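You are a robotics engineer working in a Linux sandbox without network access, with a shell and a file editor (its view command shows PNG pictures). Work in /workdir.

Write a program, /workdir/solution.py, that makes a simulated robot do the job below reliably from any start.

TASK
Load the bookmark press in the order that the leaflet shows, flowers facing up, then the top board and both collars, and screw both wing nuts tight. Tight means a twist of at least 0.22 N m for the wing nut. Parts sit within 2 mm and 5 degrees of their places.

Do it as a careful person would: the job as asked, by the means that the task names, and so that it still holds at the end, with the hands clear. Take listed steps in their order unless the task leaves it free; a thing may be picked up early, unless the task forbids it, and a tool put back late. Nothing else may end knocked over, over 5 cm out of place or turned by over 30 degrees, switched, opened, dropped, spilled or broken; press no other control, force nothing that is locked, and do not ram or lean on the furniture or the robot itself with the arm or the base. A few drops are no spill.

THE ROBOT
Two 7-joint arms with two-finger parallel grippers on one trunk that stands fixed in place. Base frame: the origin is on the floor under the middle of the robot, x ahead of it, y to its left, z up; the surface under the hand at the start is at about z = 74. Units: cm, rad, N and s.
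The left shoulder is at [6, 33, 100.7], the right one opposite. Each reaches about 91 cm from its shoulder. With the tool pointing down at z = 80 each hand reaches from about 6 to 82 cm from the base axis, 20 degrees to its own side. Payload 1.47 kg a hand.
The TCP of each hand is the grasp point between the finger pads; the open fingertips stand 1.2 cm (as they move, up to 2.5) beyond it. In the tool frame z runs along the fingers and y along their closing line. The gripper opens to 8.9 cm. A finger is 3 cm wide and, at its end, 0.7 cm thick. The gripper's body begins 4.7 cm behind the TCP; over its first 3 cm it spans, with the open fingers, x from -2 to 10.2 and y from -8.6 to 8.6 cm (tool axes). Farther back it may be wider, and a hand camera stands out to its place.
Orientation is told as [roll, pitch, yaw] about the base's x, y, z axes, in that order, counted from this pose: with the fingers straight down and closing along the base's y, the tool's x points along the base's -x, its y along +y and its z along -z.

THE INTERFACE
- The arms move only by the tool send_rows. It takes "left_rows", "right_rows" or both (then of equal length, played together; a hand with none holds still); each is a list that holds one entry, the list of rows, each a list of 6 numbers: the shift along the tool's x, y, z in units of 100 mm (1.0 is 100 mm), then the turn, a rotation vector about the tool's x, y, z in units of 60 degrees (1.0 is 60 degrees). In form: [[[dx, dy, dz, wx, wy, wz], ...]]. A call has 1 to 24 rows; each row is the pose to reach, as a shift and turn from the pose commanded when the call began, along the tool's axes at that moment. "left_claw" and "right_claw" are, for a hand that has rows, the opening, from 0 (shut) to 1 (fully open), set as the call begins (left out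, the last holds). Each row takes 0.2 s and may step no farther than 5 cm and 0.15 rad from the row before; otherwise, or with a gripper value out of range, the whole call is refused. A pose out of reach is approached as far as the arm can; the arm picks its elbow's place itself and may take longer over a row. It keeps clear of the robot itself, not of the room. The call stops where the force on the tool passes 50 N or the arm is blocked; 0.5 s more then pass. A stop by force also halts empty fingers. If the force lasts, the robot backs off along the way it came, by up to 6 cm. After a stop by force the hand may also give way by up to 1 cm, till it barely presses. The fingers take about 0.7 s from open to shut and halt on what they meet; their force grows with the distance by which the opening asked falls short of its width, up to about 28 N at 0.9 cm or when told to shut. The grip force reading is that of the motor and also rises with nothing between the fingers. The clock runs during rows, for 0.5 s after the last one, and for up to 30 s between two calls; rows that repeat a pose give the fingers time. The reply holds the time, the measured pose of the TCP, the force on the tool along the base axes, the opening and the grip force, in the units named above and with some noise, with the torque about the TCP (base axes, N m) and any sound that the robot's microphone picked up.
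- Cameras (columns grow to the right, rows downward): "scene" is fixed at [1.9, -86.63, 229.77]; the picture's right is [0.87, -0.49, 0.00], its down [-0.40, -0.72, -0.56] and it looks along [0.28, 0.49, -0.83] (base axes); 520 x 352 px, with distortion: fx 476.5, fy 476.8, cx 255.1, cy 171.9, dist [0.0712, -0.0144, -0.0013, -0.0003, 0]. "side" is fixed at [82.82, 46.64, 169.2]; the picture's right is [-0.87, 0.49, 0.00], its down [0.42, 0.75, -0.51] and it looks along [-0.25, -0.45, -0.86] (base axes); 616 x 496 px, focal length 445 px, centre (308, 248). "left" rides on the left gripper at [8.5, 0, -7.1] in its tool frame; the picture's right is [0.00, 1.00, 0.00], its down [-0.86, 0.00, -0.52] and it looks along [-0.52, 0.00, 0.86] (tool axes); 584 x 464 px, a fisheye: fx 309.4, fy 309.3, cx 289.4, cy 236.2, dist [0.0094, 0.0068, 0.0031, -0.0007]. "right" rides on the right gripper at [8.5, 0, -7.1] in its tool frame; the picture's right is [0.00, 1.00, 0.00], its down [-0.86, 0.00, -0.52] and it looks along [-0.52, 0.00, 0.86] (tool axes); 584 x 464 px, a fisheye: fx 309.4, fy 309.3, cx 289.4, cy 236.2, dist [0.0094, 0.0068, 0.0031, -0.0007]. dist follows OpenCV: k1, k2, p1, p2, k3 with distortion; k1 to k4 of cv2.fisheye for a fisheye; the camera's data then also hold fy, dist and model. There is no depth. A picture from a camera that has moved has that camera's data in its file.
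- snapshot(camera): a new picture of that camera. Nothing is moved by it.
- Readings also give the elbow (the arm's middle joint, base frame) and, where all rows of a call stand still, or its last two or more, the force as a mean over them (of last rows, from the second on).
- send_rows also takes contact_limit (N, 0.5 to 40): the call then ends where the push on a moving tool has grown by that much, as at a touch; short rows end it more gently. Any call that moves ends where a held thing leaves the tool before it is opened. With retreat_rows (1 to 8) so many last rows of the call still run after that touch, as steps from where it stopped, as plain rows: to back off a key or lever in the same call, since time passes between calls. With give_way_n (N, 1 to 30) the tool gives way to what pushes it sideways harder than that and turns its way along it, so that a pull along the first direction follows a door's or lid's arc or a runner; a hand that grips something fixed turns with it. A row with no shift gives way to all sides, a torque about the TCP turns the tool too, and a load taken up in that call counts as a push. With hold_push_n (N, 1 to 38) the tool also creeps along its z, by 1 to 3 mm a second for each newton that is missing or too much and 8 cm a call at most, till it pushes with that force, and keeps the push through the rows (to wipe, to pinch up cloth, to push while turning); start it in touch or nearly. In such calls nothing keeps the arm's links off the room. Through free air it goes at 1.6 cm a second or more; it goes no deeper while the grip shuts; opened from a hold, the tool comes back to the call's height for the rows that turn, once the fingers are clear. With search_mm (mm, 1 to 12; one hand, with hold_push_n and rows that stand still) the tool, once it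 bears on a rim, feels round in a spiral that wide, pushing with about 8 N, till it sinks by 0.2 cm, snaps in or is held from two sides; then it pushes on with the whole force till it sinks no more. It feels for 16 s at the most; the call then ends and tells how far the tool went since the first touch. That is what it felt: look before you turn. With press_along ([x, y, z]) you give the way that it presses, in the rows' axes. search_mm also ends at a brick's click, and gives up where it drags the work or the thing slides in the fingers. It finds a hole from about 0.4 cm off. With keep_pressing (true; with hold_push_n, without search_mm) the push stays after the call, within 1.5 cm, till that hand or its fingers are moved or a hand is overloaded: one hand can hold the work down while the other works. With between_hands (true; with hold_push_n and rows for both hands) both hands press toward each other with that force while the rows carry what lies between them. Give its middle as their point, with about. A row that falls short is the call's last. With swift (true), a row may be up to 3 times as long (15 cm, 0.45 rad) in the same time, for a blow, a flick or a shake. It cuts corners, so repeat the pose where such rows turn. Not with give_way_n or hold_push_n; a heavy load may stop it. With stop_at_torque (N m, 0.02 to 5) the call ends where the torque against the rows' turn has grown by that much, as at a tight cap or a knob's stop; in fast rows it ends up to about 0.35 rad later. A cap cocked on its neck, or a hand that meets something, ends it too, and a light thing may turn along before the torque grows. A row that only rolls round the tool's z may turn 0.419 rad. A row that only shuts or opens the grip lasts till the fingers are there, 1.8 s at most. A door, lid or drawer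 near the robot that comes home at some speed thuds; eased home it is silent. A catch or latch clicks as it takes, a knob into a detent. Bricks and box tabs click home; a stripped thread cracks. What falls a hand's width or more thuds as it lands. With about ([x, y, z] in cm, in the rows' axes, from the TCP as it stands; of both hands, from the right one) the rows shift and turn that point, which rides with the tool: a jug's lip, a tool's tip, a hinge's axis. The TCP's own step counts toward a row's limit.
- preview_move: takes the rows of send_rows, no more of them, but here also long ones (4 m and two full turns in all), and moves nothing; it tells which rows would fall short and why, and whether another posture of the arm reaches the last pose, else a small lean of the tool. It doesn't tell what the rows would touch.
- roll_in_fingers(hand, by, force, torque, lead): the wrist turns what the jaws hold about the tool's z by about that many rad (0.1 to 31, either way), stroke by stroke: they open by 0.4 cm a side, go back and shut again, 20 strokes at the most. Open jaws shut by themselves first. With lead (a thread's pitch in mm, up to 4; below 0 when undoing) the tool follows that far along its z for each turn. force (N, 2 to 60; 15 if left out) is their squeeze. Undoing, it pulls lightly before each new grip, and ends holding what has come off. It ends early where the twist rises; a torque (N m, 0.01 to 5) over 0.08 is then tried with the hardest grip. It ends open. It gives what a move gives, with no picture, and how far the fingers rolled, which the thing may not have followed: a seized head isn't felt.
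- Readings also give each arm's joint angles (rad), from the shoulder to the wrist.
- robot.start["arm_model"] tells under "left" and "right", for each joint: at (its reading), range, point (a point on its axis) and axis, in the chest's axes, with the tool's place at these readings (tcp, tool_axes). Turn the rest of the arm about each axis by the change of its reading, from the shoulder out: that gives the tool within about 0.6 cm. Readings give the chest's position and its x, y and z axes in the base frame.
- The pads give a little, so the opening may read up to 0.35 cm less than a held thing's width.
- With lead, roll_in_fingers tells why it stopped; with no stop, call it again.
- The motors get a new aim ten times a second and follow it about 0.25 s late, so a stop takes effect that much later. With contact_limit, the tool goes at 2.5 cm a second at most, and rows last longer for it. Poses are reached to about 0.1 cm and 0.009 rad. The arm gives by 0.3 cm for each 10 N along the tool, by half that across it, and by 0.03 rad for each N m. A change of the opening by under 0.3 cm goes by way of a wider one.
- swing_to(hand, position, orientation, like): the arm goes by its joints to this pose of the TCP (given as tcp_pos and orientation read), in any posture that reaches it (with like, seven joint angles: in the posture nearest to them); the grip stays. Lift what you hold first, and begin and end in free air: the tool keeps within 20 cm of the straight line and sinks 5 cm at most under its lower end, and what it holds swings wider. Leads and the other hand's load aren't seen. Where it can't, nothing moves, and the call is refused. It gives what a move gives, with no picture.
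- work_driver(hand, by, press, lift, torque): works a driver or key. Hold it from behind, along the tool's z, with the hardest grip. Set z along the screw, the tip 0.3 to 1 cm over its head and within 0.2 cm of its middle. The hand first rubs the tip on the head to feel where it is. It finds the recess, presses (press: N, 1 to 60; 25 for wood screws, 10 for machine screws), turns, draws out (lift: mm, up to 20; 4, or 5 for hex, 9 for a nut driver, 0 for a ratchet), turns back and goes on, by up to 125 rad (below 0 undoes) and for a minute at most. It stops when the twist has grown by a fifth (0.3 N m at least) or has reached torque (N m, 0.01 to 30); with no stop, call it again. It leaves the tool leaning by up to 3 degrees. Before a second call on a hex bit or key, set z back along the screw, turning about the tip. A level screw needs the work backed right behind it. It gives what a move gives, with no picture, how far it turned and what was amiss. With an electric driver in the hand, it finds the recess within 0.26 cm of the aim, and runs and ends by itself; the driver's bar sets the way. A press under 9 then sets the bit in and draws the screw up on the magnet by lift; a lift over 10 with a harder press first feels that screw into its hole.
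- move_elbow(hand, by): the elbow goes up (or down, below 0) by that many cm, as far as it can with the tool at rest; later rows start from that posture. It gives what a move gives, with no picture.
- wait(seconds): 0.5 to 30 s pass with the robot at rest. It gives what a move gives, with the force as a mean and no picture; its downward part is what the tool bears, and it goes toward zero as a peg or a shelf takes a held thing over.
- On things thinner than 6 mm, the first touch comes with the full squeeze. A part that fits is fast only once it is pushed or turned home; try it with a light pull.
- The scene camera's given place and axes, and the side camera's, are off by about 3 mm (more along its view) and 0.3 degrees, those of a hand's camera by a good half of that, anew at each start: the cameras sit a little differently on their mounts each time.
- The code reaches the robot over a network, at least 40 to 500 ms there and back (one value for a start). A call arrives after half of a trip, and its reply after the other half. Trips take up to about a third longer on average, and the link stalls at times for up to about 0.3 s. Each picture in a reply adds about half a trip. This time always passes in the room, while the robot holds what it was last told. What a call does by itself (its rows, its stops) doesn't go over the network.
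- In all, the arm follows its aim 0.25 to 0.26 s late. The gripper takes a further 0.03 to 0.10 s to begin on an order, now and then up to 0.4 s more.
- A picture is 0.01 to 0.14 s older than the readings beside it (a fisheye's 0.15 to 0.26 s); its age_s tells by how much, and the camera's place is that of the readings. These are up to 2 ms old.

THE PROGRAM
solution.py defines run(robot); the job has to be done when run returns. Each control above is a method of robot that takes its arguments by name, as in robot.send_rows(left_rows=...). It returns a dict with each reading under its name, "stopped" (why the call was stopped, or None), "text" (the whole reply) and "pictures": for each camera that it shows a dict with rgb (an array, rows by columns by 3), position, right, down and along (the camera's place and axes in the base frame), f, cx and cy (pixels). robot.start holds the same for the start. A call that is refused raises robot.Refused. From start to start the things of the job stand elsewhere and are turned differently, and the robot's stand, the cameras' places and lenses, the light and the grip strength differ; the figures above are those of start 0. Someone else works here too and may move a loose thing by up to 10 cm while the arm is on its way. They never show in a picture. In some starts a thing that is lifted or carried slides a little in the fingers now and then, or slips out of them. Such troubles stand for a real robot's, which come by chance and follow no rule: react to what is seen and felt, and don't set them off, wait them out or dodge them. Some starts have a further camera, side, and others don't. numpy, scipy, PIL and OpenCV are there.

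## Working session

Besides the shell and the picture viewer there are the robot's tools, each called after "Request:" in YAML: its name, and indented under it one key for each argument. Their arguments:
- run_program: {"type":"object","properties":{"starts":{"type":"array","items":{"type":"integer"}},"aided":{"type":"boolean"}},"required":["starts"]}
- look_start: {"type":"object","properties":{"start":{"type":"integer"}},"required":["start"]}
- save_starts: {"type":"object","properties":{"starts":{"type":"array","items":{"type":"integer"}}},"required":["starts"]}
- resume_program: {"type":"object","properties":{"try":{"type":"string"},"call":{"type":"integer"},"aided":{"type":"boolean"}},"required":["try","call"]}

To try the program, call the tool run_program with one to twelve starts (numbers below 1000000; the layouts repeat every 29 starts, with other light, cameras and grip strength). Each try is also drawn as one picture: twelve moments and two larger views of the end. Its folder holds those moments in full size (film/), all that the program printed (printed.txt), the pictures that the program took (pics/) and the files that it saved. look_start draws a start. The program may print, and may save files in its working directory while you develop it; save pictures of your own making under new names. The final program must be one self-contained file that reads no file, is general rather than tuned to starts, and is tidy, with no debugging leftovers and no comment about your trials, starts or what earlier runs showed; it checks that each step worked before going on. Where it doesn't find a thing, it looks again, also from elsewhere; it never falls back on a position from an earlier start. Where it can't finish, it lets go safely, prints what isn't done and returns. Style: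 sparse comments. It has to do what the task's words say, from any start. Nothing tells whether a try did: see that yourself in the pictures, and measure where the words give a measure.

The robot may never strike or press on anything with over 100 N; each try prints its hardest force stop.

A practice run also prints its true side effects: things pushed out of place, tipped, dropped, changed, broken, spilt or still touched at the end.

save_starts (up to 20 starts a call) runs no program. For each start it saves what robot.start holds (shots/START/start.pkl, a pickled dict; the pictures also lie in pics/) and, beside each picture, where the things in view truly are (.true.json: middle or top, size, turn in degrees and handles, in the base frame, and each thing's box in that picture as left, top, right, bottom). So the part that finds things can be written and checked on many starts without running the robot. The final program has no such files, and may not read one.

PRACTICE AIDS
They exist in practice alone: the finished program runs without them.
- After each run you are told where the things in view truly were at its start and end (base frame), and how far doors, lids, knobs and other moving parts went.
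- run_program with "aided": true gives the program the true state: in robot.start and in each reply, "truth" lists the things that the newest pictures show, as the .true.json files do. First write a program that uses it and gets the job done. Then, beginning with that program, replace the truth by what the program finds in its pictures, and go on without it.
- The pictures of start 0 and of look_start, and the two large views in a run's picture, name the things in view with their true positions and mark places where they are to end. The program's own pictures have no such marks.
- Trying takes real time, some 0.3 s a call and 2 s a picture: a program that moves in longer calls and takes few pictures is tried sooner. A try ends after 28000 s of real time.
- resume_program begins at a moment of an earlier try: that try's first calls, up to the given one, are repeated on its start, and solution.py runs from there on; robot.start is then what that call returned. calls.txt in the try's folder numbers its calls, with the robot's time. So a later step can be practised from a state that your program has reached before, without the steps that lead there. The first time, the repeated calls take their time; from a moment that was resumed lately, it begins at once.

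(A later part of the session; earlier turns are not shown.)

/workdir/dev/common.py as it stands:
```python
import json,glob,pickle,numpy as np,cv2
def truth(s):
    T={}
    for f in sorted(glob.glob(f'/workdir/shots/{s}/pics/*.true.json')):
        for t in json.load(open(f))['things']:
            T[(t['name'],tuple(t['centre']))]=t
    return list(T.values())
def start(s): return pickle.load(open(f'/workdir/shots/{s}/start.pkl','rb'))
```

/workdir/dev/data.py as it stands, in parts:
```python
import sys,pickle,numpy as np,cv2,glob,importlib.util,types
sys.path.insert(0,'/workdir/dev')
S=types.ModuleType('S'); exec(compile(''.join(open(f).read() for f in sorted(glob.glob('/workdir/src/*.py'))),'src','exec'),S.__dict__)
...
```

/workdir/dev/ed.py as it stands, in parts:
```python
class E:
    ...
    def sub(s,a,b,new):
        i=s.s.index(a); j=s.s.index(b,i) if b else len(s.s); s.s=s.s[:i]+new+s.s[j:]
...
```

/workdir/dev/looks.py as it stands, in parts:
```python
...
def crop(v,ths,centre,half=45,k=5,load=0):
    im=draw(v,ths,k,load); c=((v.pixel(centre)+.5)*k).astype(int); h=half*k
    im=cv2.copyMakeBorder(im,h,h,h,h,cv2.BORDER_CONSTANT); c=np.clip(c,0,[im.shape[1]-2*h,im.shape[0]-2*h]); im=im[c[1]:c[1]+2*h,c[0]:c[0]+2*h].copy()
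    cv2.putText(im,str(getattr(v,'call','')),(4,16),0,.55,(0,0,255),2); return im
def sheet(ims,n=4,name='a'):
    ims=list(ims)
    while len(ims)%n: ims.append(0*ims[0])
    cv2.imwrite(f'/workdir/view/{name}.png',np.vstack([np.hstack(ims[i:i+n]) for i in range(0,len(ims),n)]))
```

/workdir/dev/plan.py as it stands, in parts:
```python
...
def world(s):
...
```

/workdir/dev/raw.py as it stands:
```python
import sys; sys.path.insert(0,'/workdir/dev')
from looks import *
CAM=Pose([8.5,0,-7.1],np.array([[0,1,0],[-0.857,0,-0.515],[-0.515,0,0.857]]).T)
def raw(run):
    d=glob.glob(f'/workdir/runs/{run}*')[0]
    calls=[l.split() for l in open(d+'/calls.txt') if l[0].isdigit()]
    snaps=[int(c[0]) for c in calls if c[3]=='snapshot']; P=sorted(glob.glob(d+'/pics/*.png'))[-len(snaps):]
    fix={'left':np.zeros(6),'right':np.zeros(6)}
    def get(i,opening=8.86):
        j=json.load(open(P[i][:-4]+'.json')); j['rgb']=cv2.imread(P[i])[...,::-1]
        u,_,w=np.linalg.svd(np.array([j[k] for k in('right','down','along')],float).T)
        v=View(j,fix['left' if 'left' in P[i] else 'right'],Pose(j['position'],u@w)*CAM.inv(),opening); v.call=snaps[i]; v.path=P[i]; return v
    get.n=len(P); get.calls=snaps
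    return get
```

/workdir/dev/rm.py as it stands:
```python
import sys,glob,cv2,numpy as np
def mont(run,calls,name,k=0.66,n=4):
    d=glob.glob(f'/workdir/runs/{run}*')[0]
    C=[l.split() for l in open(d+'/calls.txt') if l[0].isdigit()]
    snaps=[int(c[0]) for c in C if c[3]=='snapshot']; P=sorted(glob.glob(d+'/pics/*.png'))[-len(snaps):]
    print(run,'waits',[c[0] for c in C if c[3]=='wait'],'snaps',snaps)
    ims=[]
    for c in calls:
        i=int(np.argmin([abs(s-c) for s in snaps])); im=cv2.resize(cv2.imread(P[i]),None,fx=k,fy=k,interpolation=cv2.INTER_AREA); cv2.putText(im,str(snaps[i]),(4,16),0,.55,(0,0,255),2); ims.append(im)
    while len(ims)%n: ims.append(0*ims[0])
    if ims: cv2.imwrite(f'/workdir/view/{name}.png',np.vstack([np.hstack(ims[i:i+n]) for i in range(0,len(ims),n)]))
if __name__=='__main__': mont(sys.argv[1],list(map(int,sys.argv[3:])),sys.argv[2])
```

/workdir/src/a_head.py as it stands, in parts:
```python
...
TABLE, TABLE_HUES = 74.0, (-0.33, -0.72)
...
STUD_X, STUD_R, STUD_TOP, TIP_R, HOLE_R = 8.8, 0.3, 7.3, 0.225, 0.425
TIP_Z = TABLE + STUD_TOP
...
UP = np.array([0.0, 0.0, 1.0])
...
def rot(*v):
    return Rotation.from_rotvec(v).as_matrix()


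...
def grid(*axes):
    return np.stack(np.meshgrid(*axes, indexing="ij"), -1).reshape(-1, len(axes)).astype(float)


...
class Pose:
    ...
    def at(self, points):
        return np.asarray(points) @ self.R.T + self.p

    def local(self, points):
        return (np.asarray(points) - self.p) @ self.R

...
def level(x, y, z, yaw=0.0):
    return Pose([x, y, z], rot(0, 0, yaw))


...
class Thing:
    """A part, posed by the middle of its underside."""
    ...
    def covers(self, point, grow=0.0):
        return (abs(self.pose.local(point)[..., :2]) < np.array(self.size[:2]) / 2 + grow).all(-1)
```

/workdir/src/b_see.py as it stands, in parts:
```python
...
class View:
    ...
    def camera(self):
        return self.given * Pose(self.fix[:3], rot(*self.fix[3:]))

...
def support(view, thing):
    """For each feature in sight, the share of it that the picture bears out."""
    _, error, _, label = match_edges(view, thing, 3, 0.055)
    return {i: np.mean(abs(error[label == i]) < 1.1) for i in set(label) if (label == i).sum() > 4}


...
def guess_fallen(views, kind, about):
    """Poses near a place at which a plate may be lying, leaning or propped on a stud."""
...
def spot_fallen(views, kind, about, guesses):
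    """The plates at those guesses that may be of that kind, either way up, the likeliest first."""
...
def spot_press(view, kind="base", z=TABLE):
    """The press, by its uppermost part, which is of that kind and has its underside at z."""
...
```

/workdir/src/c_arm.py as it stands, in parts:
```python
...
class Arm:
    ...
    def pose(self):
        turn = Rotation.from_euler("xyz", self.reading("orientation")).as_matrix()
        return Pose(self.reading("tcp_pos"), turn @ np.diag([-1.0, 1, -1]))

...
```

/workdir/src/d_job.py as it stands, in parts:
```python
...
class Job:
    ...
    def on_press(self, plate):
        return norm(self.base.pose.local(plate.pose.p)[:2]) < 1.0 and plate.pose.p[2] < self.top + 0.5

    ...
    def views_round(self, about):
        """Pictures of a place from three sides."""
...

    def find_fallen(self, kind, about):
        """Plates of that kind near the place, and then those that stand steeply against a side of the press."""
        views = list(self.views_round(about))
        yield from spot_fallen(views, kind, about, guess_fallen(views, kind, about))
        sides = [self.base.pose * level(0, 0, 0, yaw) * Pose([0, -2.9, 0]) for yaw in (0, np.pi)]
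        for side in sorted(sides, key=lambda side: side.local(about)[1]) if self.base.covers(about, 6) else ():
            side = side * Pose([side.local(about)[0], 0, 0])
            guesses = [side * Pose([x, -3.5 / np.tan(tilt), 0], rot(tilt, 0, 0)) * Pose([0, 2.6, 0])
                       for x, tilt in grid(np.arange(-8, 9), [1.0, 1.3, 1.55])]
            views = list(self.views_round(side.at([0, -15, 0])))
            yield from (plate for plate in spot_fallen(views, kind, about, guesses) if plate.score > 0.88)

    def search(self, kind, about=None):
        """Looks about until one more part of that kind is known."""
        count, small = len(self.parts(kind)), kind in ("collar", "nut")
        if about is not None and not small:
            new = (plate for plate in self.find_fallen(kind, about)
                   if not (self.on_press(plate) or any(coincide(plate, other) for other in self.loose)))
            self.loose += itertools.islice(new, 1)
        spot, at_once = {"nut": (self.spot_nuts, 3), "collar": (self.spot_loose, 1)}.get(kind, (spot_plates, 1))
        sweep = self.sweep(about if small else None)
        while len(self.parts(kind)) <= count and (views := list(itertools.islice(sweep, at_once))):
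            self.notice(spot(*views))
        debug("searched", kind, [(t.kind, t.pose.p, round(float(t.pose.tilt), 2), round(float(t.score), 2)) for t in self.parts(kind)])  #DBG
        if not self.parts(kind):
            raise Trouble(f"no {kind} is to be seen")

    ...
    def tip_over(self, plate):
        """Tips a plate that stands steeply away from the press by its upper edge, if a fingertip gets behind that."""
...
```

```bash
cd /workdir && python - <<'E'
import sys; sys.path.insert(0,'/workdir/dev')
from ed import E
with E('src/d_job.py') as e:
    e.sub('    def find_fallen(self, kind, about):','    def search(self, kind, about=None):','''    def find_fallen(self, kind, about):
        """Plates of that kind near the place, and then those that stand steeply against the press or its studs."""
        views = list(self.views_round(about))
        yield from spot_fallen(views, kind, about, guess_fallen(views, kind, about))
        sides = [self.base.pose * level(0, 0, 0, yaw) for yaw in (0, np.pi)]
        props = ((2.9, 0, 3.5), (STUD_R, self.top - TABLE, min(5, TIP_Z - self.top)))
        for side in sorted(sides, key=lambda side: side.local(about)[1]) if self.base.covers(about, 6) else ():
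            side = side * Pose([side.local(about)[0], 0, 0])
            guesses = [side * Pose([x, -y - rise / np.tan(tilt), z], rot(tilt, 0, 0)) * Pose([0, 2.6, 0])
                       for y, z, rise in props for x, tilt in grid(np.arange(-8, 9), [1.0, 1.3, 1.55])]
            views = list(self.views_round(side.at([0, -18, 0])))
            yield from (plate for plate in spot_fallen(views, kind, about, guesses) if plate.score > 0.88)

''')
E
sed -n '/def find_fallen/,/def route/p' src/d_job.py | head -24; cat dev/ed.py; ls -t dev | head -70; cat dev/data.py | head -30; cat dev/build.py
```

```text
    def find_fallen(self, kind, about):
        """Plates of that kind near the place, and then those that stand steeply against the press or its studs."""
        views = list(self.views_round(about))
        yield from spot_fallen(views, kind, about, guess_fallen(views, kind, about))
        sides = [self.base.pose * level(0, 0, 0, yaw) for yaw in (0, np.pi)]
        props = ((2.9, 0, 3.5), (STUD_R, self.top - TABLE, min(5, TIP_Z - self.top)))
        for side in sorted(sides, key=lambda side: side.local(about)[1]) if self.base.covers(about, 6) else ():
            side = side * Pose([side.local(about)[0], 0, 0])
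            guesses = [side * Pose([x, -y - rise / np.tan(tilt), z], rot(tilt, 0, 0)) * Pose([0, 2.6, 0])
                       for y, z, rise in props for x, tilt in grid(np.arange(-8, 9), [1.0, 1.3, 1.55])]
            views = list(self.views_round(side.at([0, -18, 0])))
            yield from (plate for plate in spot_fallen(views, kind, about, guesses) if plate.score > 0.88)

    def search(self, kind, about=None):
        """Looks about until one more part of that kind is known."""
        count, small = len(self.parts(kind)), kind in ("collar", "nut")
        if about is not None and not small:
            new = (plate for plate in self.find_fallen(kind, about)
                   if not (self.on_press(plate) or any(coincide(plate, other) for other in self.loose)))
            self.loose += itertools.islice(new, 1)
        spot, at_once = {"nut": (self.spot_nuts, 3), "collar": (self.spot_loose, 1)}.get(kind, (spot_plates, 1))
        sweep = self.sweep(about if small else None)
        while len(self.parts(kind)) <= count and (views := list(itertools.islice(sweep, at_once))):
            self.notice(spot(*views))
class E:
    def __init__(s,p): s.p='/workdir/'+p; s.s=open(s.p).read()
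    def __enter__(s): return s
    def __exit__(s,t,*a):
        if not t: open(s.p,'w').write(s.s)
    def sub(s,a,b,new):
        i=s.s.index(a); j=s.s.index(b,i) if b else len(s.s); s.s=s.s[:i]+new+s.s[j:]
    def rep(s,a,b):
        assert a in s.s,a
        s.s=s.s.replace(a,b)
rm.py
final_v11.py
final_v10.py
drift.py
t.py
t2.py
margins.py
looks.py
extreme.py
final_v9.py
resurvey.py
hues.py
raw.py
slips.py
final_v8.py
src_v7c
x_nut2.py
cover3.py
src_v7b
lands.py
x_mix2.py
cover2.py
src_draft
src_v7
x_mix.py
nutset.py
top.py
cover.py
pm.py
final_v7.py
x_topple.py
x_flip.py
x_lean.py
x_drop.py
yaw.py
tl.sh
ed.py
x_tight.py
plan.py
debug.py
data.py
x_dead.py
mont.py
x_nut1.py
build.py
collect.py
ba0.py
cam.py
kin.py
mini.py
common.py
import sys,pickle,numpy as np,cv2,glob,importlib.util,types
sys.path.insert(0,'/workdir/dev')
S=types.ModuleType('S'); exec(compile(''.join(open(f).read() for f in sorted(glob.glob('/workdir/src/*.py'))),'src','exec'),S.__dict__)
globals().update({k:v for k,v in S.__dict__.items() if not k.startswith('__')})
np.set_printoptions(precision=2,suppress=True,linewidth=170)
NAMES={'press base':'base','felt pad':'felt','pink blotter':'pink','white blotter':'white','blue blotter':'blue','corrugated card':'card','top board':'board','brass collar':'collar','wing nut':'nut'}
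def tool(r,h): return Pose(r[h+'_tcp_pos'],Rotation.from_euler('xyz',r[h+'_orientation']).as_matrix()@np.diag([-1.,1,-1]))
def things(tr):
    out=[]
    for t in tr:
        if t['name'] in NAMES:
            k=NAMES[t['name']]; z=t['foot_top_z'][0]
            if k=='board': z=t['centre'][2]-.6
            th=Thing(k,level(*t['centre'][:2],z,np.radians(t['yaw']))); th.t=t; out.append(th)
    return out
def load(s,run='006'):
    D=pickle.load(open(glob.glob(f'/workdir/runs/{run}_start{s}/D.pkl')[0],'rb')); fix={'left':np.zeros(6),'right':np.zeros(6)}; V=[]
    for d in D:
        v=View(d['pic'],fix[d['h']],tool(d['r'],d['h']),d['r'][d['h']+'_opening']); v.tag=d['tag']; v.h=d['h']; v.truth=things(d['truth']); V.append(v)
    return V,fix
def draw(v,ths,k=2,load=0):
    im=cv2.resize(v.rgb[...,::-1].astype(np.uint8),None,fx=k,fy=k,interpolation=cv2.INTER_CUBIC)
    cs,_=cv2.findContours(cv2.resize(v.free,None,fx=k,fy=k,interpolation=cv2.INTER_NEAREST),cv2.RETR_LIST,cv2.CHAIN_APPROX_SIMPLE); cv2.drawContours(im,cs,-1,(255,128,0),1)
    for t in ths:
        P,e,_,_=match_edges(v,t,3)
        for u,x in zip(v.pixel(P),e): cv2.circle(im,tuple(int(a) for a in ((u+.5)*k-.5)*8),8,(0,255,0) if abs(x)<1.1 else (0,0,255),-1,cv2.LINE_AA,3)
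    return im
def loadcal(s):
    V,fix=load(s); f,T=pickle.load(open(f'/tmp/cal{s}.pkl','rb'))
    for h in fix: fix[h][:]=f[h]
import sys,glob,re
src=''.join(open(f).read() for f in sorted(glob.glob('/workdir/src/*.py')))
if 'final' in sys.argv:
    src=''.join(l for l in src.splitlines(True) if '#DBG' not in l).replace('debug_start(Job(robot))','Job(robot)')
    assert 'debug' not in src
else:
    src+=open('/workdir/dev/debug.py').read()
    for f in sys.argv[1:]: src+='\n'+open(f).read()
open('/workdir/solution.py','w').write(src); compile(src,'s','exec'); print(src.count('\n'),'lines')
```

```bash
cd /workdir && sed -i 's/side.at(\[0, -18, 0\])/side.at([0, -15, 0])/' src/d_job.py && cat dev/x_lean.py dev/x_mix2.py; cat dev/plan.py | head -50; cat > dev/t.py <<'E'
import sys,time; sys.path.insert(0,'/workdir/dev')
from raw import *
S.debug=lambda *a: print(*a)
g=raw('039_start539'); V=lambda c:g(g.calls.index(c))
for c in (113,115,119,121):
    print(c,[(t.pose.p,t.pose.yaw,t.score) for t in spot_press(V(c),'white',76.8)])
b=spot_press(V(121),'white',76.8)
E
python dev/t.py
```

```text
_RNG = {}
def _start_no():
    import re
    m = re.search(r'start(\d+)', os.getcwd())
    return int(m.group(1)) if m else 1
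_fetch = Job.fetch
def fetch(self, kind):
    if kind == 'collar': raise Trouble('test ends')
    arm = _fetch(self, kind); key = len(self.layers); n = _start_no()
    rng = _RNG.setdefault('rng', np.random.default_rng(n))
    if key not in _RNG:
        _RNG[key] = 1
        if rng.random() < 0.6:
            goal = self.seat_for(arm, kind, arm.held.pose).raised_to(TIP_Z + 0.9) * arm.held.pose.inv()
            way = [arm.aim]
            for c in self.route(arm, goal): way += arm.steps(way[-1], c, 2.0)
            far = rng.uniform(2.5, 8.5)
            k = next((i for i, w in enumerate(way) if i > 1 and norm((w.p - goal.p)[:2]) < far + 1), len(way) - 1)
            arm.play(way[1:k + 1]); where = (arm.pose * arm.held.pose)
            debug('INJECT', kind, where.p, 'base', self.base.pose.local(where.p), 'yaw', wrap(where.yaw - self.base.pose.yaw, np.pi))
            arm.held = None
            arm.play((way[k + 1:] + way[-1:] * 3)[:2], opening=8.8); arm.set_jaws(0)
            raise Lost(arm.pose.p)
    return arm
Job.fetch = fetch
_T = dict(last={}, watch=())
def _start_no():
    import re
    m = re.search(r'start(\d+)', os.getcwd())
    return int(m.group(1)) if m else 1
_rng = np.random.default_rng(_start_no())
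def _look(self):
    r = self.robot.snapshot(camera=self.side); debug_look(self)
    tr = r.get('truth') or []
    tr = tr.get('things', tr) if isinstance(tr, dict) else tr
    _T.setdefault('all', []).append((_D['calls'], tr)); pickle.dump(_T['all'], open('truth.pkl', 'wb'))
    for name in _T['watch']:
        s = [(t['name'][-3:], [round(c, 2) for c in t['centre']], round(t.get('yaw', 0))) for t in tr if t['name'].startswith(name)]
        if s and s != _T['last'].get(name): debug('TRUTH', s); _T['last'][name] = s
    return View(r["pictures"][self.side], self.fix, self.pose, self.opening)
Arm.look = _look
def get(job, kind, n=8):
    for _ in range(n):
        try:
            if job.active.held: job.restage(job.active)
            return job.fetch(kind)
        except Unreached: debug('UNREACHED')
        except Lost as lost:
            debug('LOST', kind, lost.args[0]); job.search(kind, lost.args[0])
    raise Trouble('gave up')
def drop_plate(job, arm, kind):
    job.locate_press(arm)
    if not arm.held: return
    for _ in range(30):
        seat = job.seat_for(arm, kind, arm.held.pose)
        if not seat: return
        where = seat.raised_to(TIP_Z + 0.6) * level(_rng.uniform(-4, 4), _rng.choice([-1, 1]) * _rng.uniform(3.05, 3.9), 0, _rng.uniform(-.04, .04))
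        tool = where * arm.held.pose.inv()
        if arm.reaches(tool.p, tool.R): break
    job.arrive(arm, tool)
    debug('INJECT', kind, where.p, 'local', job.base.pose.local(where.p), 'BASE', job.base.pose.p, job.base.pose.yaw)
    arm.let_go(8.8); job.search(kind, where.p)
def drop_nut(job, arm):
    cloud = job.cloud()
    for _ in range(600):
        s = job.base.pose.p + _rng.uniform(5, 20) * heading(_rng.uniform(0, 6.28))
        tool = pointing_down(s + _rng.uniform(7.5, 9) * UP, arm.bearing(s) + _rng.uniform(-1.7, 1.7), 0, _rng.choice([-1, 1]) * _rng.uniform(1.0, 1.25))
        if 38 < s[0] < 76 and norm((cloud - s)[:, :2]).min() > 4 and arm.reaches(tool.p, tool.R, 3) and arm.can_be_at(tool, 4, hand_boxes(8.8), cloud, 1.5) and norm((tool.at([0, 0, -25]) - arm.shoulder)[:2]) > 30 and 28 < tool.at([0, 0, -25])[0] < 70: break
    else: return
    up = pointing_down(s + 18 * UP, arm.bearing(s)); job.arrive(arm, up)
    if not arm.go(tool.raised_to(up.p[2]), tool):
        debug('INJECT', 'nut', s, 'BASE', job.base.pose.p, job.base.pose.yaw)
        arm.let_go(8.0); arm.rest(1.0); arm.go(tool.raised_to(up.p[2]), up); job.search('nut', s)
    else: arm.go(tool.raised_to(up.p[2]), up)
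def run(robot):
    job = debug_start(Job(robot)); job.survey(); out = []
    try:
        for stage in range(8):
            kind = job.steps[0]; _T['watch'] = [dict(card='corr', board='top').get(kind, kind)] if stage > 4 else []
            if stage > 4:
                job.draw_press_near()
                try: drop_plate(job, get(job, kind), kind)
                except Lost as lost: job.search(kind, lost.args[0])
                arm = get(job, kind); debug('GOT', kind); out.append(kind)
                try: done = job.stack(arm)
                except Lost as lost: done = False; job.search(kind, lost.args[0])
                if not done: job.install(kind)
            else: job.install(kind)
            job.steps.pop(0)
    except (Trouble, Unreached, robot.Refused) as t:
        out.append(f'FAILED {kind}: {t}'); debug('FAILED', kind, t)
    try:
        _T['watch'] = ['wing']; job.on_stud = {e: ['collar'] for e in (-1, 1)}
        arm = get(job, 'nut'); spare = [t.pose.p for t in job.parts('nut')[:1]]; _parts = Job.parts; job.steps = ['nut']
        Job.parts = lambda self, kind: [t for t in _parts(self, kind) if all(norm((t.pose.p - p)[:2]) > 1.5 for p in spare)]
        for i in range(3):
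            try: drop_nut(job, arm)
            except Lost as lost: job.search('nut', lost.args[0])
            arm = get(job, 'nut', 6); debug('GOT', 'nut'); out.append('nut')
    except (Trouble, Unreached, robot.Refused) as t:
        out.append(f'FAILED nut: {t}'); debug('FAILED', 'nut', t)
    print(out); job.withdraw()
import sys; sys.path.insert(0,'/workdir/dev')
from data import *
from common import truth, start
import types,time,itertools
S.debug=lambda *a:None
def world(s):
    tr=truth(s); rb=types.SimpleNamespace(start=start(s)); job=Job(rb)
    T=things(tr); job.base=[t for t in T if t.kind=='base'][0]; job.loose=[t for t in T if t.kind!='base']
    for t in job.loose: t.score=2
    job.rests=[Thing('rest',level(*t['centre'][:2],74,np.radians(t['yaw']))) for t in tr if t['name']=='layer rest']
    L=[t for t in tr if t['name']=='leaflet']
    job.leaflet=level(L[0]['centre'][0]-9.65,L[0]['centre'][1],74) if L else None
    job.active=job.arms[0]
    return job
if __name__=='__main__':
  for s in (map(int,sys.argv[1:]) if sys.argv[1:] else range(29)):
    job=world(s); t0=time.time(); out=[]
    studs=[job.base.pose.at([e*STUD_X,0,STUD_TOP+4.2]) for e in (-1,1)]
    sp=[max(a.spare_reach(p,pointing_down(p,0).R) for a in job.arms) for p in studs]
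    for kind in ORDER+('collar','collar','nut','nut'):
        parts=[t for t in job.loose if t.kind==kind]
        if not parts: out.append(kind+':unseen')
        else:
            pl=[(job.straight_way(t),t) for t in parts]; ok=[p for p in pl if p[0]]
            if ok:
                (a,g),t=ok[0]
                if g.cost>0: out.append('%s:c%.1f'%(kind,g.cost))
            else:
                pl=[(next(job.takes(t,False),None),t) for t in parts]; ok=[p for p in pl if p[0]]; t=parts[0]
                if not ok: out.append(kind+':NOGRIP')
                else:
                    (a,g),t=ok[0]; a.held=Thing(kind,g.pose.inv()); T=t.pose*g.pose
                    a.reply=dict(a.reply); a.reply[a.side+'_tcp_pos']=T.p; a.reply[a.side+'_orientation']=Rotation.from_matrix(T.R@np.diag([-1.,1,-1])).as_euler('xyz'); a.reply[a.side+'_opening']=g.width
                    job.loose.remove(t); p=next((q for q in itertools.islice(job.free_places(a),300) if job.straight_way(Thing(kind,q))),None); job.loose.append(t); a.held=None
                    out.append('%s:re(c%.1f sk%.1f %s)'%(kind,g.cost,g.skew,'ok' if p else 'NOPLACE'))
            job.loose.remove(t)
        if kind in ('collar','nut'):
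            e=min(job.on_stud,key=lambda e:len(job.on_stud[e])); job.on_stud[e].append(kind)
        else: job.layers.append(kind)
    print(s,'%.0fs'%(time.time()-t0),job.base.pose.p[:2],'%.0f'%np.degrees(job.base.pose.yaw),'stud spare',np.round(sp,1),'L' if job.leaflet else '-',' '.join(out),flush=True)
113 []
115 []
119 []
121 []
```

```bash
cd /workdir && cat > dev/t.py <<'E'
import sys,time; sys.path.insert(0,'/workdir/dev')
from raw import *
S.debug=lambda *a: print(*a)
g=raw('039_start539'); V=lambda c:g(g.calls.index(c))
for c in (4,6,8,10,19,21,23,25):
    print(c,[(t.pose.p,t.pose.yaw,t.score) for t in spot_press(V(c))])
for c in (139,131):
    print(c,[(t.pose.p,t.pose.yaw,t.score) for t in spot_press(V(c),'white',76.8)])
E
python dev/t.py;  python dev/rm.py 039_start539 f539 100 106 109 111 113 115 119 121
```

```text
4 [(array([65.75,  6.81, 74.  ]), np.float64(2.3908989678001094), 1.0)]
6 [(array([65.71,  6.76, 74.  ]), np.float64(2.3933205449411874), 0.9844982078853047)]
8 [(array([65.79,  6.86, 74.01]), np.float64(2.3924028273074827), 0.9479166666666666)]
10 []
19 []
21 [(array([65.73,  6.75, 74.  ]), np.float64(2.399148948283074), 0.9933333333333333)]
23 [(array([65.77,  6.96, 74.  ]), np.float64(2.3977505658672436), 0.986111111111111)]
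25 [(array([65.73,  6.94, 74.  ]), np.float64(2.3974564562718492), 1.0)]
139 [(array([62.03,  7.96, 76.81]), np.float64(2.3948843842364074), 0.8148809523809524)]
131 []
039_start539 waits ['129'] snaps [4, 6, 8, 10, 12, 14, 16, 19, 21, 23, 25, 27, 29, 31, 34, 43, 46, 52, 55, 57, 61, 64, 70, 73, 75, 80, 82, 88, 91, 93, 97, 100, 106, 109, 111, 113, 115, 119, 121, 127, 131, 133, 135, 137, 139, 141, 143, 145, 148, 150, 152, 154, 156, 158, 160, 163, 165, 167, 169, 171, 173, 175, 177, 181, 183, 185, 187]
```

View /workdir/view/f539.png

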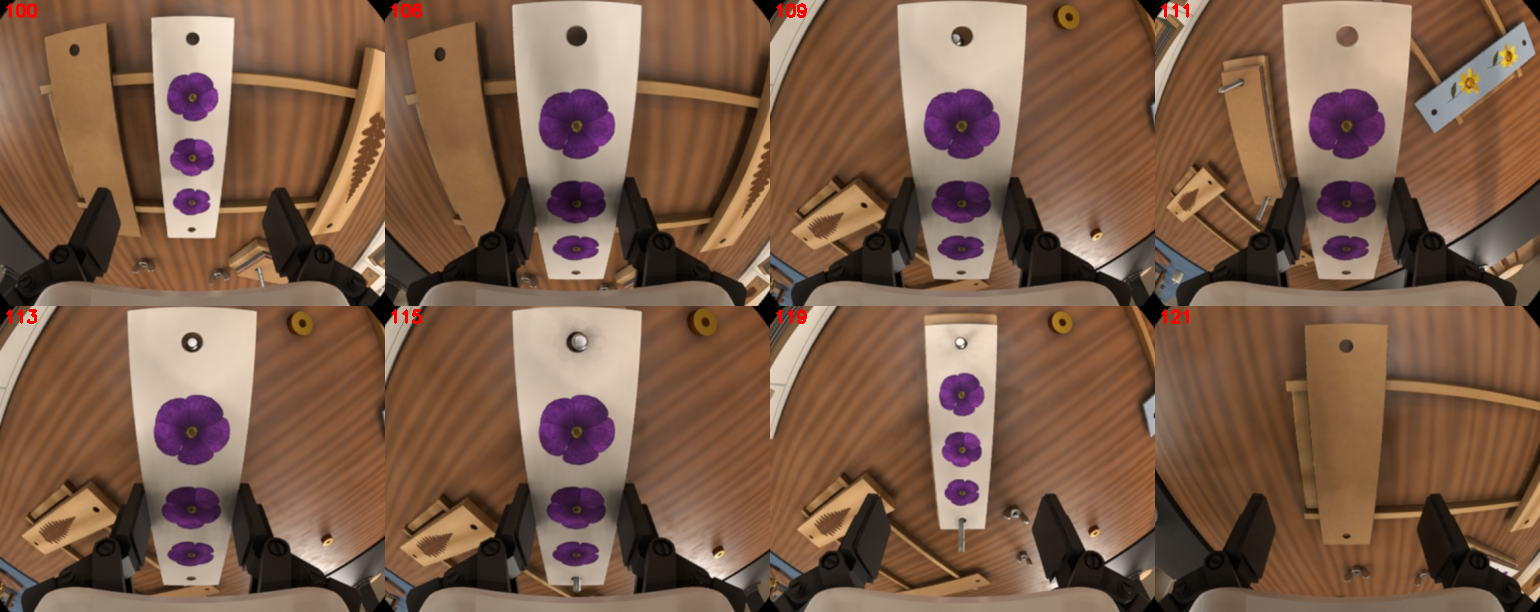

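```bash
cd /workdir && cat > dev/t.py <<'E'
import sys,time; sys.path.insert(0,'/workdir/dev')
from raw import *
from plan import world
S.debug=lambda *a: print(*a)
g=raw('039_start539'); V=lambda c:g(g.calls.index(c))
job=world(539%29); job.layers=['felt','pink','card','white']; job.base=Thing('base',level(62.03,7.96,74,2.395))
job.loose=[t for t in job.loose if t.kind not in ('pink','card','white')]
seq=iter([[135,137,139],[141,143,145],[135,137,139]])
job.views_round=lambda about:[V(c) for c in next(seq)]
t0=time.time()
p=next(job.find_fallen('card',job.base.pose.p+7*UP))
print(time.time()-t0,p.pose.p,job.base.pose.local(p.pose.p),p.pose.tilt,p.score,p.face_down, job.on_press(p))
sheet([crop(V(c),[p],p.pose.p,120,2) for c in (131,133,135,137,139,141,143,145)],4,'a')
class Stop(Exception): pass
def arrive(arm,t): print(arm.side,job.base.pose.local(t.p)); raise Stop
job.arrive=arrive
try: job.tip_over(p); print('no way')
except Stop: pass
E
python dev/t.py
```

```text
fallen [61.71  9.87 79.68] 1.271661928550543 0.7234239323055113 ['card', 'card', 'card']
fallen [64.14  9.95 77.65] 1.1761853856991487 0.7222222222222222 []
fallen [63.82  9.84 77.06] 1.190977762226292 0.6688988095238094 []
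fallen [64.28  8.22 75.64] 1.0586694022121406 0.6644345238095238 []Traceback (most recent call last):
  File "/workdir/dev/t.py", line 11, in <module>
    p=next(job.find_fallen('card',job.base.pose.p+7*UP))
StopIteration
```

View /workdir/view/a.png

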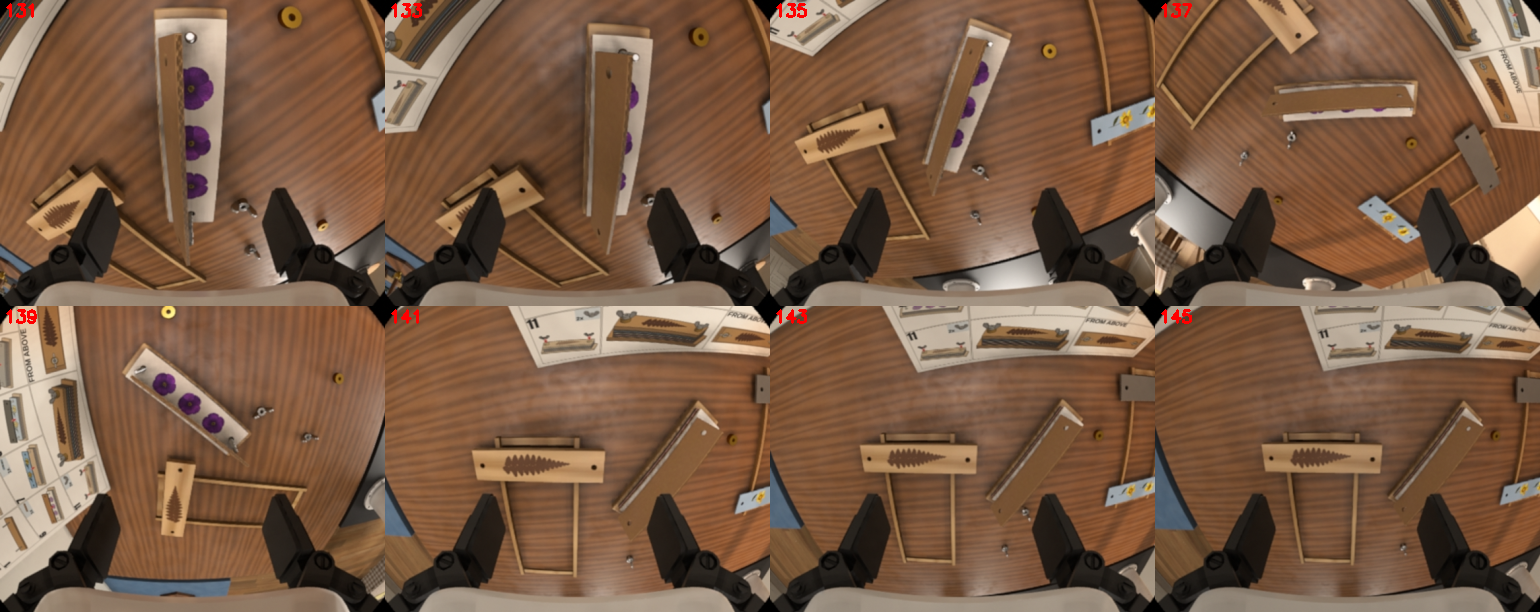

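```bash
cd /workdir && cat dev/resurvey.py; sed -n 73,148p src/b_see.py; cat > dev/t.py <<'E'
import sys,time; sys.path.insert(0,'/workdir/dev')
from raw import *
from plan import world
S.debug=lambda *a: print(*a)
g=raw('039_start539'); V=lambda c:g(g.calls.index(c))
base=level(62.03,7.96,74,2.395); top=77.1
for cs in ([135,137,139],[135,137,139,141,143,145],[135,137,139,141]):
  views=[V(c) for c in cs]
  for yaw in (0,np.pi):
    side=base*level(0,0,0,yaw)
    guesses = [side * Pose([x, -0.3 - 4.2 / np.tan(tilt), 3.1], rot(tilt, 0, 0)) * Pose([0, 2.6, 0]) for x, tilt in grid(np.arange(-8, 9), [1.0, 1.3, 1.55])]
    t0=time.time(); P=spot_fallen(views,'card',base.p,guesses); print(cs,yaw,time.time()-t0)
    for p in P:
        print('  ',side.local(p.pose.p),p.pose.tilt,p.score)
        for v in views: print('     ',v.call,p.pose.local(v.camera.p)[2].round(1),{k:round(x,2) for k,x in support(v,p).items()})
        q=p
sheet([crop(V(c),[q],q.pose.p,120,2) for c in (131,133,135,137,139,141,143,145)],4,'a')
E
python dev/t.py
```

```text
import sys; sys.path.insert(0,'/workdir/dev')
from raw import *
from common import truth,start
M=types.ModuleType('M'); exec(open(sys.argv[1]).read(),M.__dict__)
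for d in sorted(glob.glob('/workdir/runs/*/pics')):
    name=d.split('/')[-2]; s=int(name.split('start')[1]); g=raw(name); it=iter(range(14))
    job=M.Job(types.SimpleNamespace(start=start(s%29))); job.travel=lambda *a:True
    def look(arm):
        v=g(next(it)); j=json.load(open(v.path[:-4]+'.json')); j['rgb']=v.rgb
        w=M.View(j,arm.fix,M.Pose(v.tool.p,v.tool.R),8.86,*([arm.cast] if hasattr(arm,'cast') else []))
        if hasattr(arm,'cast'): arm.cast=w.cast
        return w
    M.Arm.look=look; M.Arm.swing_home=lambda a:None
    try: job.survey()
    except Exception as x: print(s,'EXC',repr(x)); continue
    have=job.loose+[job.base]; out=[]
    for t in things(truth(s%29)):
        m=[h for h in have if h.kind==t.kind and norm((h.pose.p-t.pose.p)[:2])<1]
        if not m: out.append(f'MISS {t.kind}{t.pose.p[:2].round()}')
        else:
            have.remove(m[0])
            if m[0].score<1.3: out.append(f'weak {t.kind} {m[0].score:.1f}')
    out+=[f'EXTRA {h.kind}{h.pose.p[:2].round()} {h.score:.1f}' for h in have]
    if not job.leaflet: out.append('NO LEAFLET')
    if len(job.rests)!=2: out.append(f'rests {len(job.rests)}')
    print(s,'; '.join(out),'|',s%29,job.leaflet and job.leaflet.p[:2])
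def outline(kind, eye):
    """A part's edges as seen from `eye`, in its own axes: features of (points, tangents)."""
    if kind == "tip":
        return [arc(0, 0, TIP_R, 20)]
    if kind == "studs":
        return [arc(x, STUD_TOP, TIP_R, 16) if abs(eye[0] - x) + abs(eye[1]) < 0.45 * (eye[2] - STUD_TOP)
                else join(flanks(x, STUD_TOP - 1.6, STUD_TOP - 0.1, STUD_R, eye, 10)) for x in (-STUD_X, STUD_X)]
    if kind == "toppled collar":
        flat = Pose([-0.5, 0, 0.95], rot(0, np.pi / 2, 0))
        x, y, z = flat.local(eye)
        rims = [arc(0, end, 1.0, 16, np.arctan2(y, x), 6.2 if seen else 2.6) for end, seen in ((0, z < 0), (1, z > 1))]
        return [(flat.at(p), t @ flat.R.T) for p, t in rims + [join(flanks(0, 0.1, 0.9, 1.0, (x, y), 5))]]
    length, width, height = SIZE[kind]
    facing = np.arctan2(eye[1], eye[0])
    if kind == "rest":
        return [join([line([x + d, y - 4, height], [x + d, y + 4, height], 8)
                      for x in (-RAIL_X, RAIL_X) for d in (-0.38, 0.38)]) for y in SLOTS]
    if kind == "collar":
        return [arc(0, height, 1.0, 32), arc(0, height, 0.35, 14)]
    if kind == "nut":
        hub = [arc(0, HUB_TOP, HUB_R, 20, s * np.pi / 2, 2.4) for s in (-1, 1)]
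        foot = [arc(0, 0, HUB_R, 5, facing + s * 0.7, 0.6) for s in (-1, 1)]
        wings = [[line([s * 0.7, y, 1.2], [s * 1.2, y, 2.0], 3) for y in (-0.15, 0.15)]
                 + [line([s * 1.2, y, 2.05], [s * 1.8, y, 2.0], 4) for y in (-0.15, 0.15)] for s in (-1, 1)]
        return [join(hub), join(foot)] + [join(w) for w in wings]
    bevel = 0.05 * (height > 1)
    x, y = length / 2 - bevel, width / 2 - bevel
    features = []
    for s in (-1, 1):
        for a, b, count, outside in (([-x + 0.3, s * y], [x - 0.3, s * y], 32, s * eye[1] > y),
                                     ([s * x, -y + 0.3], [s * x, y - 0.3], 14, s * eye[0] > x)):
            z = height / 2 if outside and height < 1 else height - bevel / 2
            features.append(line(a + [z], b + [z], count))
    if kind == "base":
        return features + outline("studs", eye)
    return features + [arc(s * STUD_X, height, HOLE_R, 12) for s in (-1, 1)]


def join(features):
    return tuple(np.concatenate(part) for part in zip(*features))


def match_edges(view, thing, reach, faintest=0.03):
    """Searches `reach` pixels across each edge. Gives points, pixel errors, their gradients and features."""
    features = outline(thing.kind, thing.pose.local(view.camera.p))
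    label = np.concatenate([np.full(len(f[0]), i) for i, f in enumerate(features)])
    local, tangents = join(features)
    points = thing.pose.at(local)
    pixels = view.pixel(points)
    slope = np.stack([view.pixel(points + 0.01 * axis) - pixels for axis in np.eye(3)], -1) / 0.01
    along = np.einsum("nij,nj->ni", slope, tangents @ thing.pose.R.T)
    along /= norm(along)[:, None] + 1e-9
    across = along[:, ::-1] * [1, -1]
    steps = np.arange(-reach - 1, reach + 1.01, 0.5)
    probes = pixels[:, None] + across[:, None] * steps[:, None]
    profile = sum(view.read(view.rgb, probes + k * along[:, None]) for k in (-0.8, 0, 0.8)) / 3
    strength = norm(tint((profile[:, 2:] - profile[:, :-2]) / (profile.mean(1, keepdims=True) + 25)))
    a, b, c = strength[:, :-2], strength[:, 1:-1], strength[:, 2:]
    peaks = np.sqrt(b) * (b >= a) * (b > c) * np.exp(-0.8 * (steps[2:-2] / reach) ** 2)
    pick = np.arange(len(points)), peaks.argmax(1)
    error = steps[2:-2][pick[1]] + 0.25 * (a - c)[pick] / np.minimum((a - 2 * b + c)[pick], -1e-6)
    error[(b[pick] < faintest) | (peaks[pick] == 0)] = 99
    seen = view.read(view.free, probes[:, [0, len(steps) // 2, -1]]).all(1)
    return points[seen], error[seen], np.einsum("ni,nij->nj", across, slope)[seen], label[seen]


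def tint(change):
    """Weighs a relative change of colour: hue counts for more than brightness, which the wood grain varies."""
    return 1.4 * (change - 0.55 * change.mean(-1, keepdims=True))


def support(view, thing):
    """For each feature in sight, the share of it that the picture bears out."""
    _, error, _, label = match_edges(view, thing, 3, 0.055)
    return {i: np.mean(abs(error[label == i]) < 1.1) for i in set(label) if (label == i).sum() > 4}

fallen [61.73  9.79 79.55] 1.2364880945256513 0.6825396825396826 ['card', 'card']
[135, 137, 139] 0 1.1946802139282227
   [ 1.46 -1.15  5.55] 1.2364880945256513 0.6825396825396826
      135 9.4 {np.int64(0): np.float64(0.97), np.int64(1): np.float64(1.0), np.int64(2): np.float64(1.0), np.int64(3): np.float64(0.36), np.int64(4): np.float64(0.5), np.int64(5): np.float64(0.58)}
      137 16.3 {np.int64(0): np.float64(0.97), np.int64(1): np.float64(1.0), np.int64(2): np.float64(0.81), np.int64(3): np.float64(0.0), np.int64(4): np.float64(0.5), np.int64(5): np.float64(0.5)}
      139 2.0 {np.int64(0): np.float64(0.22), np.int64(1): np.float64(1.0), np.int64(2): np.float64(0.12), np.int64(3): np.float64(0.14), np.int64(4): np.float64(1.0), np.int64(5): np.float64(0.83)}
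[135, 137, 139] 3.141592653589793 0.6874749660491943
fallen [61.71  9.85 79.66] 1.2588728772509865 0.6883054582478925 ['card', 'card', 'card', 'card', 'card']
[135, 137, 139, 141, 143, 145] 0 3.374215841293335
   [ 1.52 -1.17  5.66] 1.2588728772509865 0.6883054582478925
      135 8.8 {np.int64(0): np.float64(0.97), np.int64(1): np.float64(0.71), np.int64(2): np.float64(0.28), np.int64(3): np.float64(0.36), np.int64(4): np.float64(0.5), np.int64(5): np.float64(0.67)}
      137 15.7 {np.int64(0): np.float64(0.97), np.int64(1): np.float64(1.0), np.int64(2): np.float64(0.84), np.int64(3): np.float64(0.0), np.int64(4): np.float64(0.33), np.int64(5): np.float64(0.5)}
      139 1.3 {np.int64(0): np.float64(0.0), np.int64(1): np.float64(0.36), np.int64(2): np.float64(0.03), np.int64(3): np.float64(0.0), np.int64(4): np.float64(1.0), np.int64(5): np.float64(0.5)}
      141 25.2 {np.int64(0): np.float64(0.94), np.int64(1): np.float64(0.93), np.int64(2): np.float64(0.89), np.int64(3): np.float64(0.5), np.int64(4): np.float64(0.58), np.int64(5): np.float64(0.67)}
      143 25.3 {np.int64(0): np.float64(0.97), np.int64(1): np.float64(1.0), np.int64(2): np.float64(0.81), np.int64(3): np.float64(0.36), np.int64(4): np.float64(0.5), np.int64(5): np.float64(0.67)}
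      145 28.0 {np.int64(0): np.float64(0.94), np.int64(1): np.float64(1.0), np.int64(2): np.float64(0.73), np.int64(3): np.float64(0.14), np.int64(4): np.float64(0.58), np.int64(5): np.float64(0.67)}
[135, 137, 139, 141, 143, 145] 3.141592653589793 0.7205471992492676
fallen [61.72  9.82 79.64] 1.2412974929983973 0.6894232108047897 ['card', 'card', 'card']
[135, 137, 139, 141] 0 2.2506699562072754
   [ 1.49 -1.16  5.64] 1.2412974929983973 0.6894232108047897
      135 9.2 {np.int64(0): np.float64(0.97), np.int64(1): np.float64(1.0), np.int64(2): np.float64(0.88), np.int64(3): np.float64(0.36), np.int64(4): np.float64(0.5), np.int64(5): np.float64(0.58)}
      137 16.1 {np.int64(0): np.float64(0.97), np.int64(1): np.float64(1.0), np.int64(2): np.float64(0.81), np.int64(3): np.float64(0.0), np.int64(4): np.float64(0.33), np.int64(5): np.float64(0.5)}
      139 1.8 {np.int64(0): np.float64(0.03), np.int64(1): np.float64(0.64), np.int64(2): np.float64(0.06), np.int64(3): np.float64(0.14), np.int64(4): np.float64(1.0), np.int64(5): np.float64(0.83)}
      141 25.5 {np.int64(0): np.float64(0.94), np.int64(1): np.float64(0.93), np.int64(2): np.float64(0.89), np.int64(3): np.float64(0.5), np.int64(4): np.float64(0.5), np.int64(5): np.float64(0.75)}
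[135, 137, 139, 141] 3.141592653589793 0.7713279724121094
```

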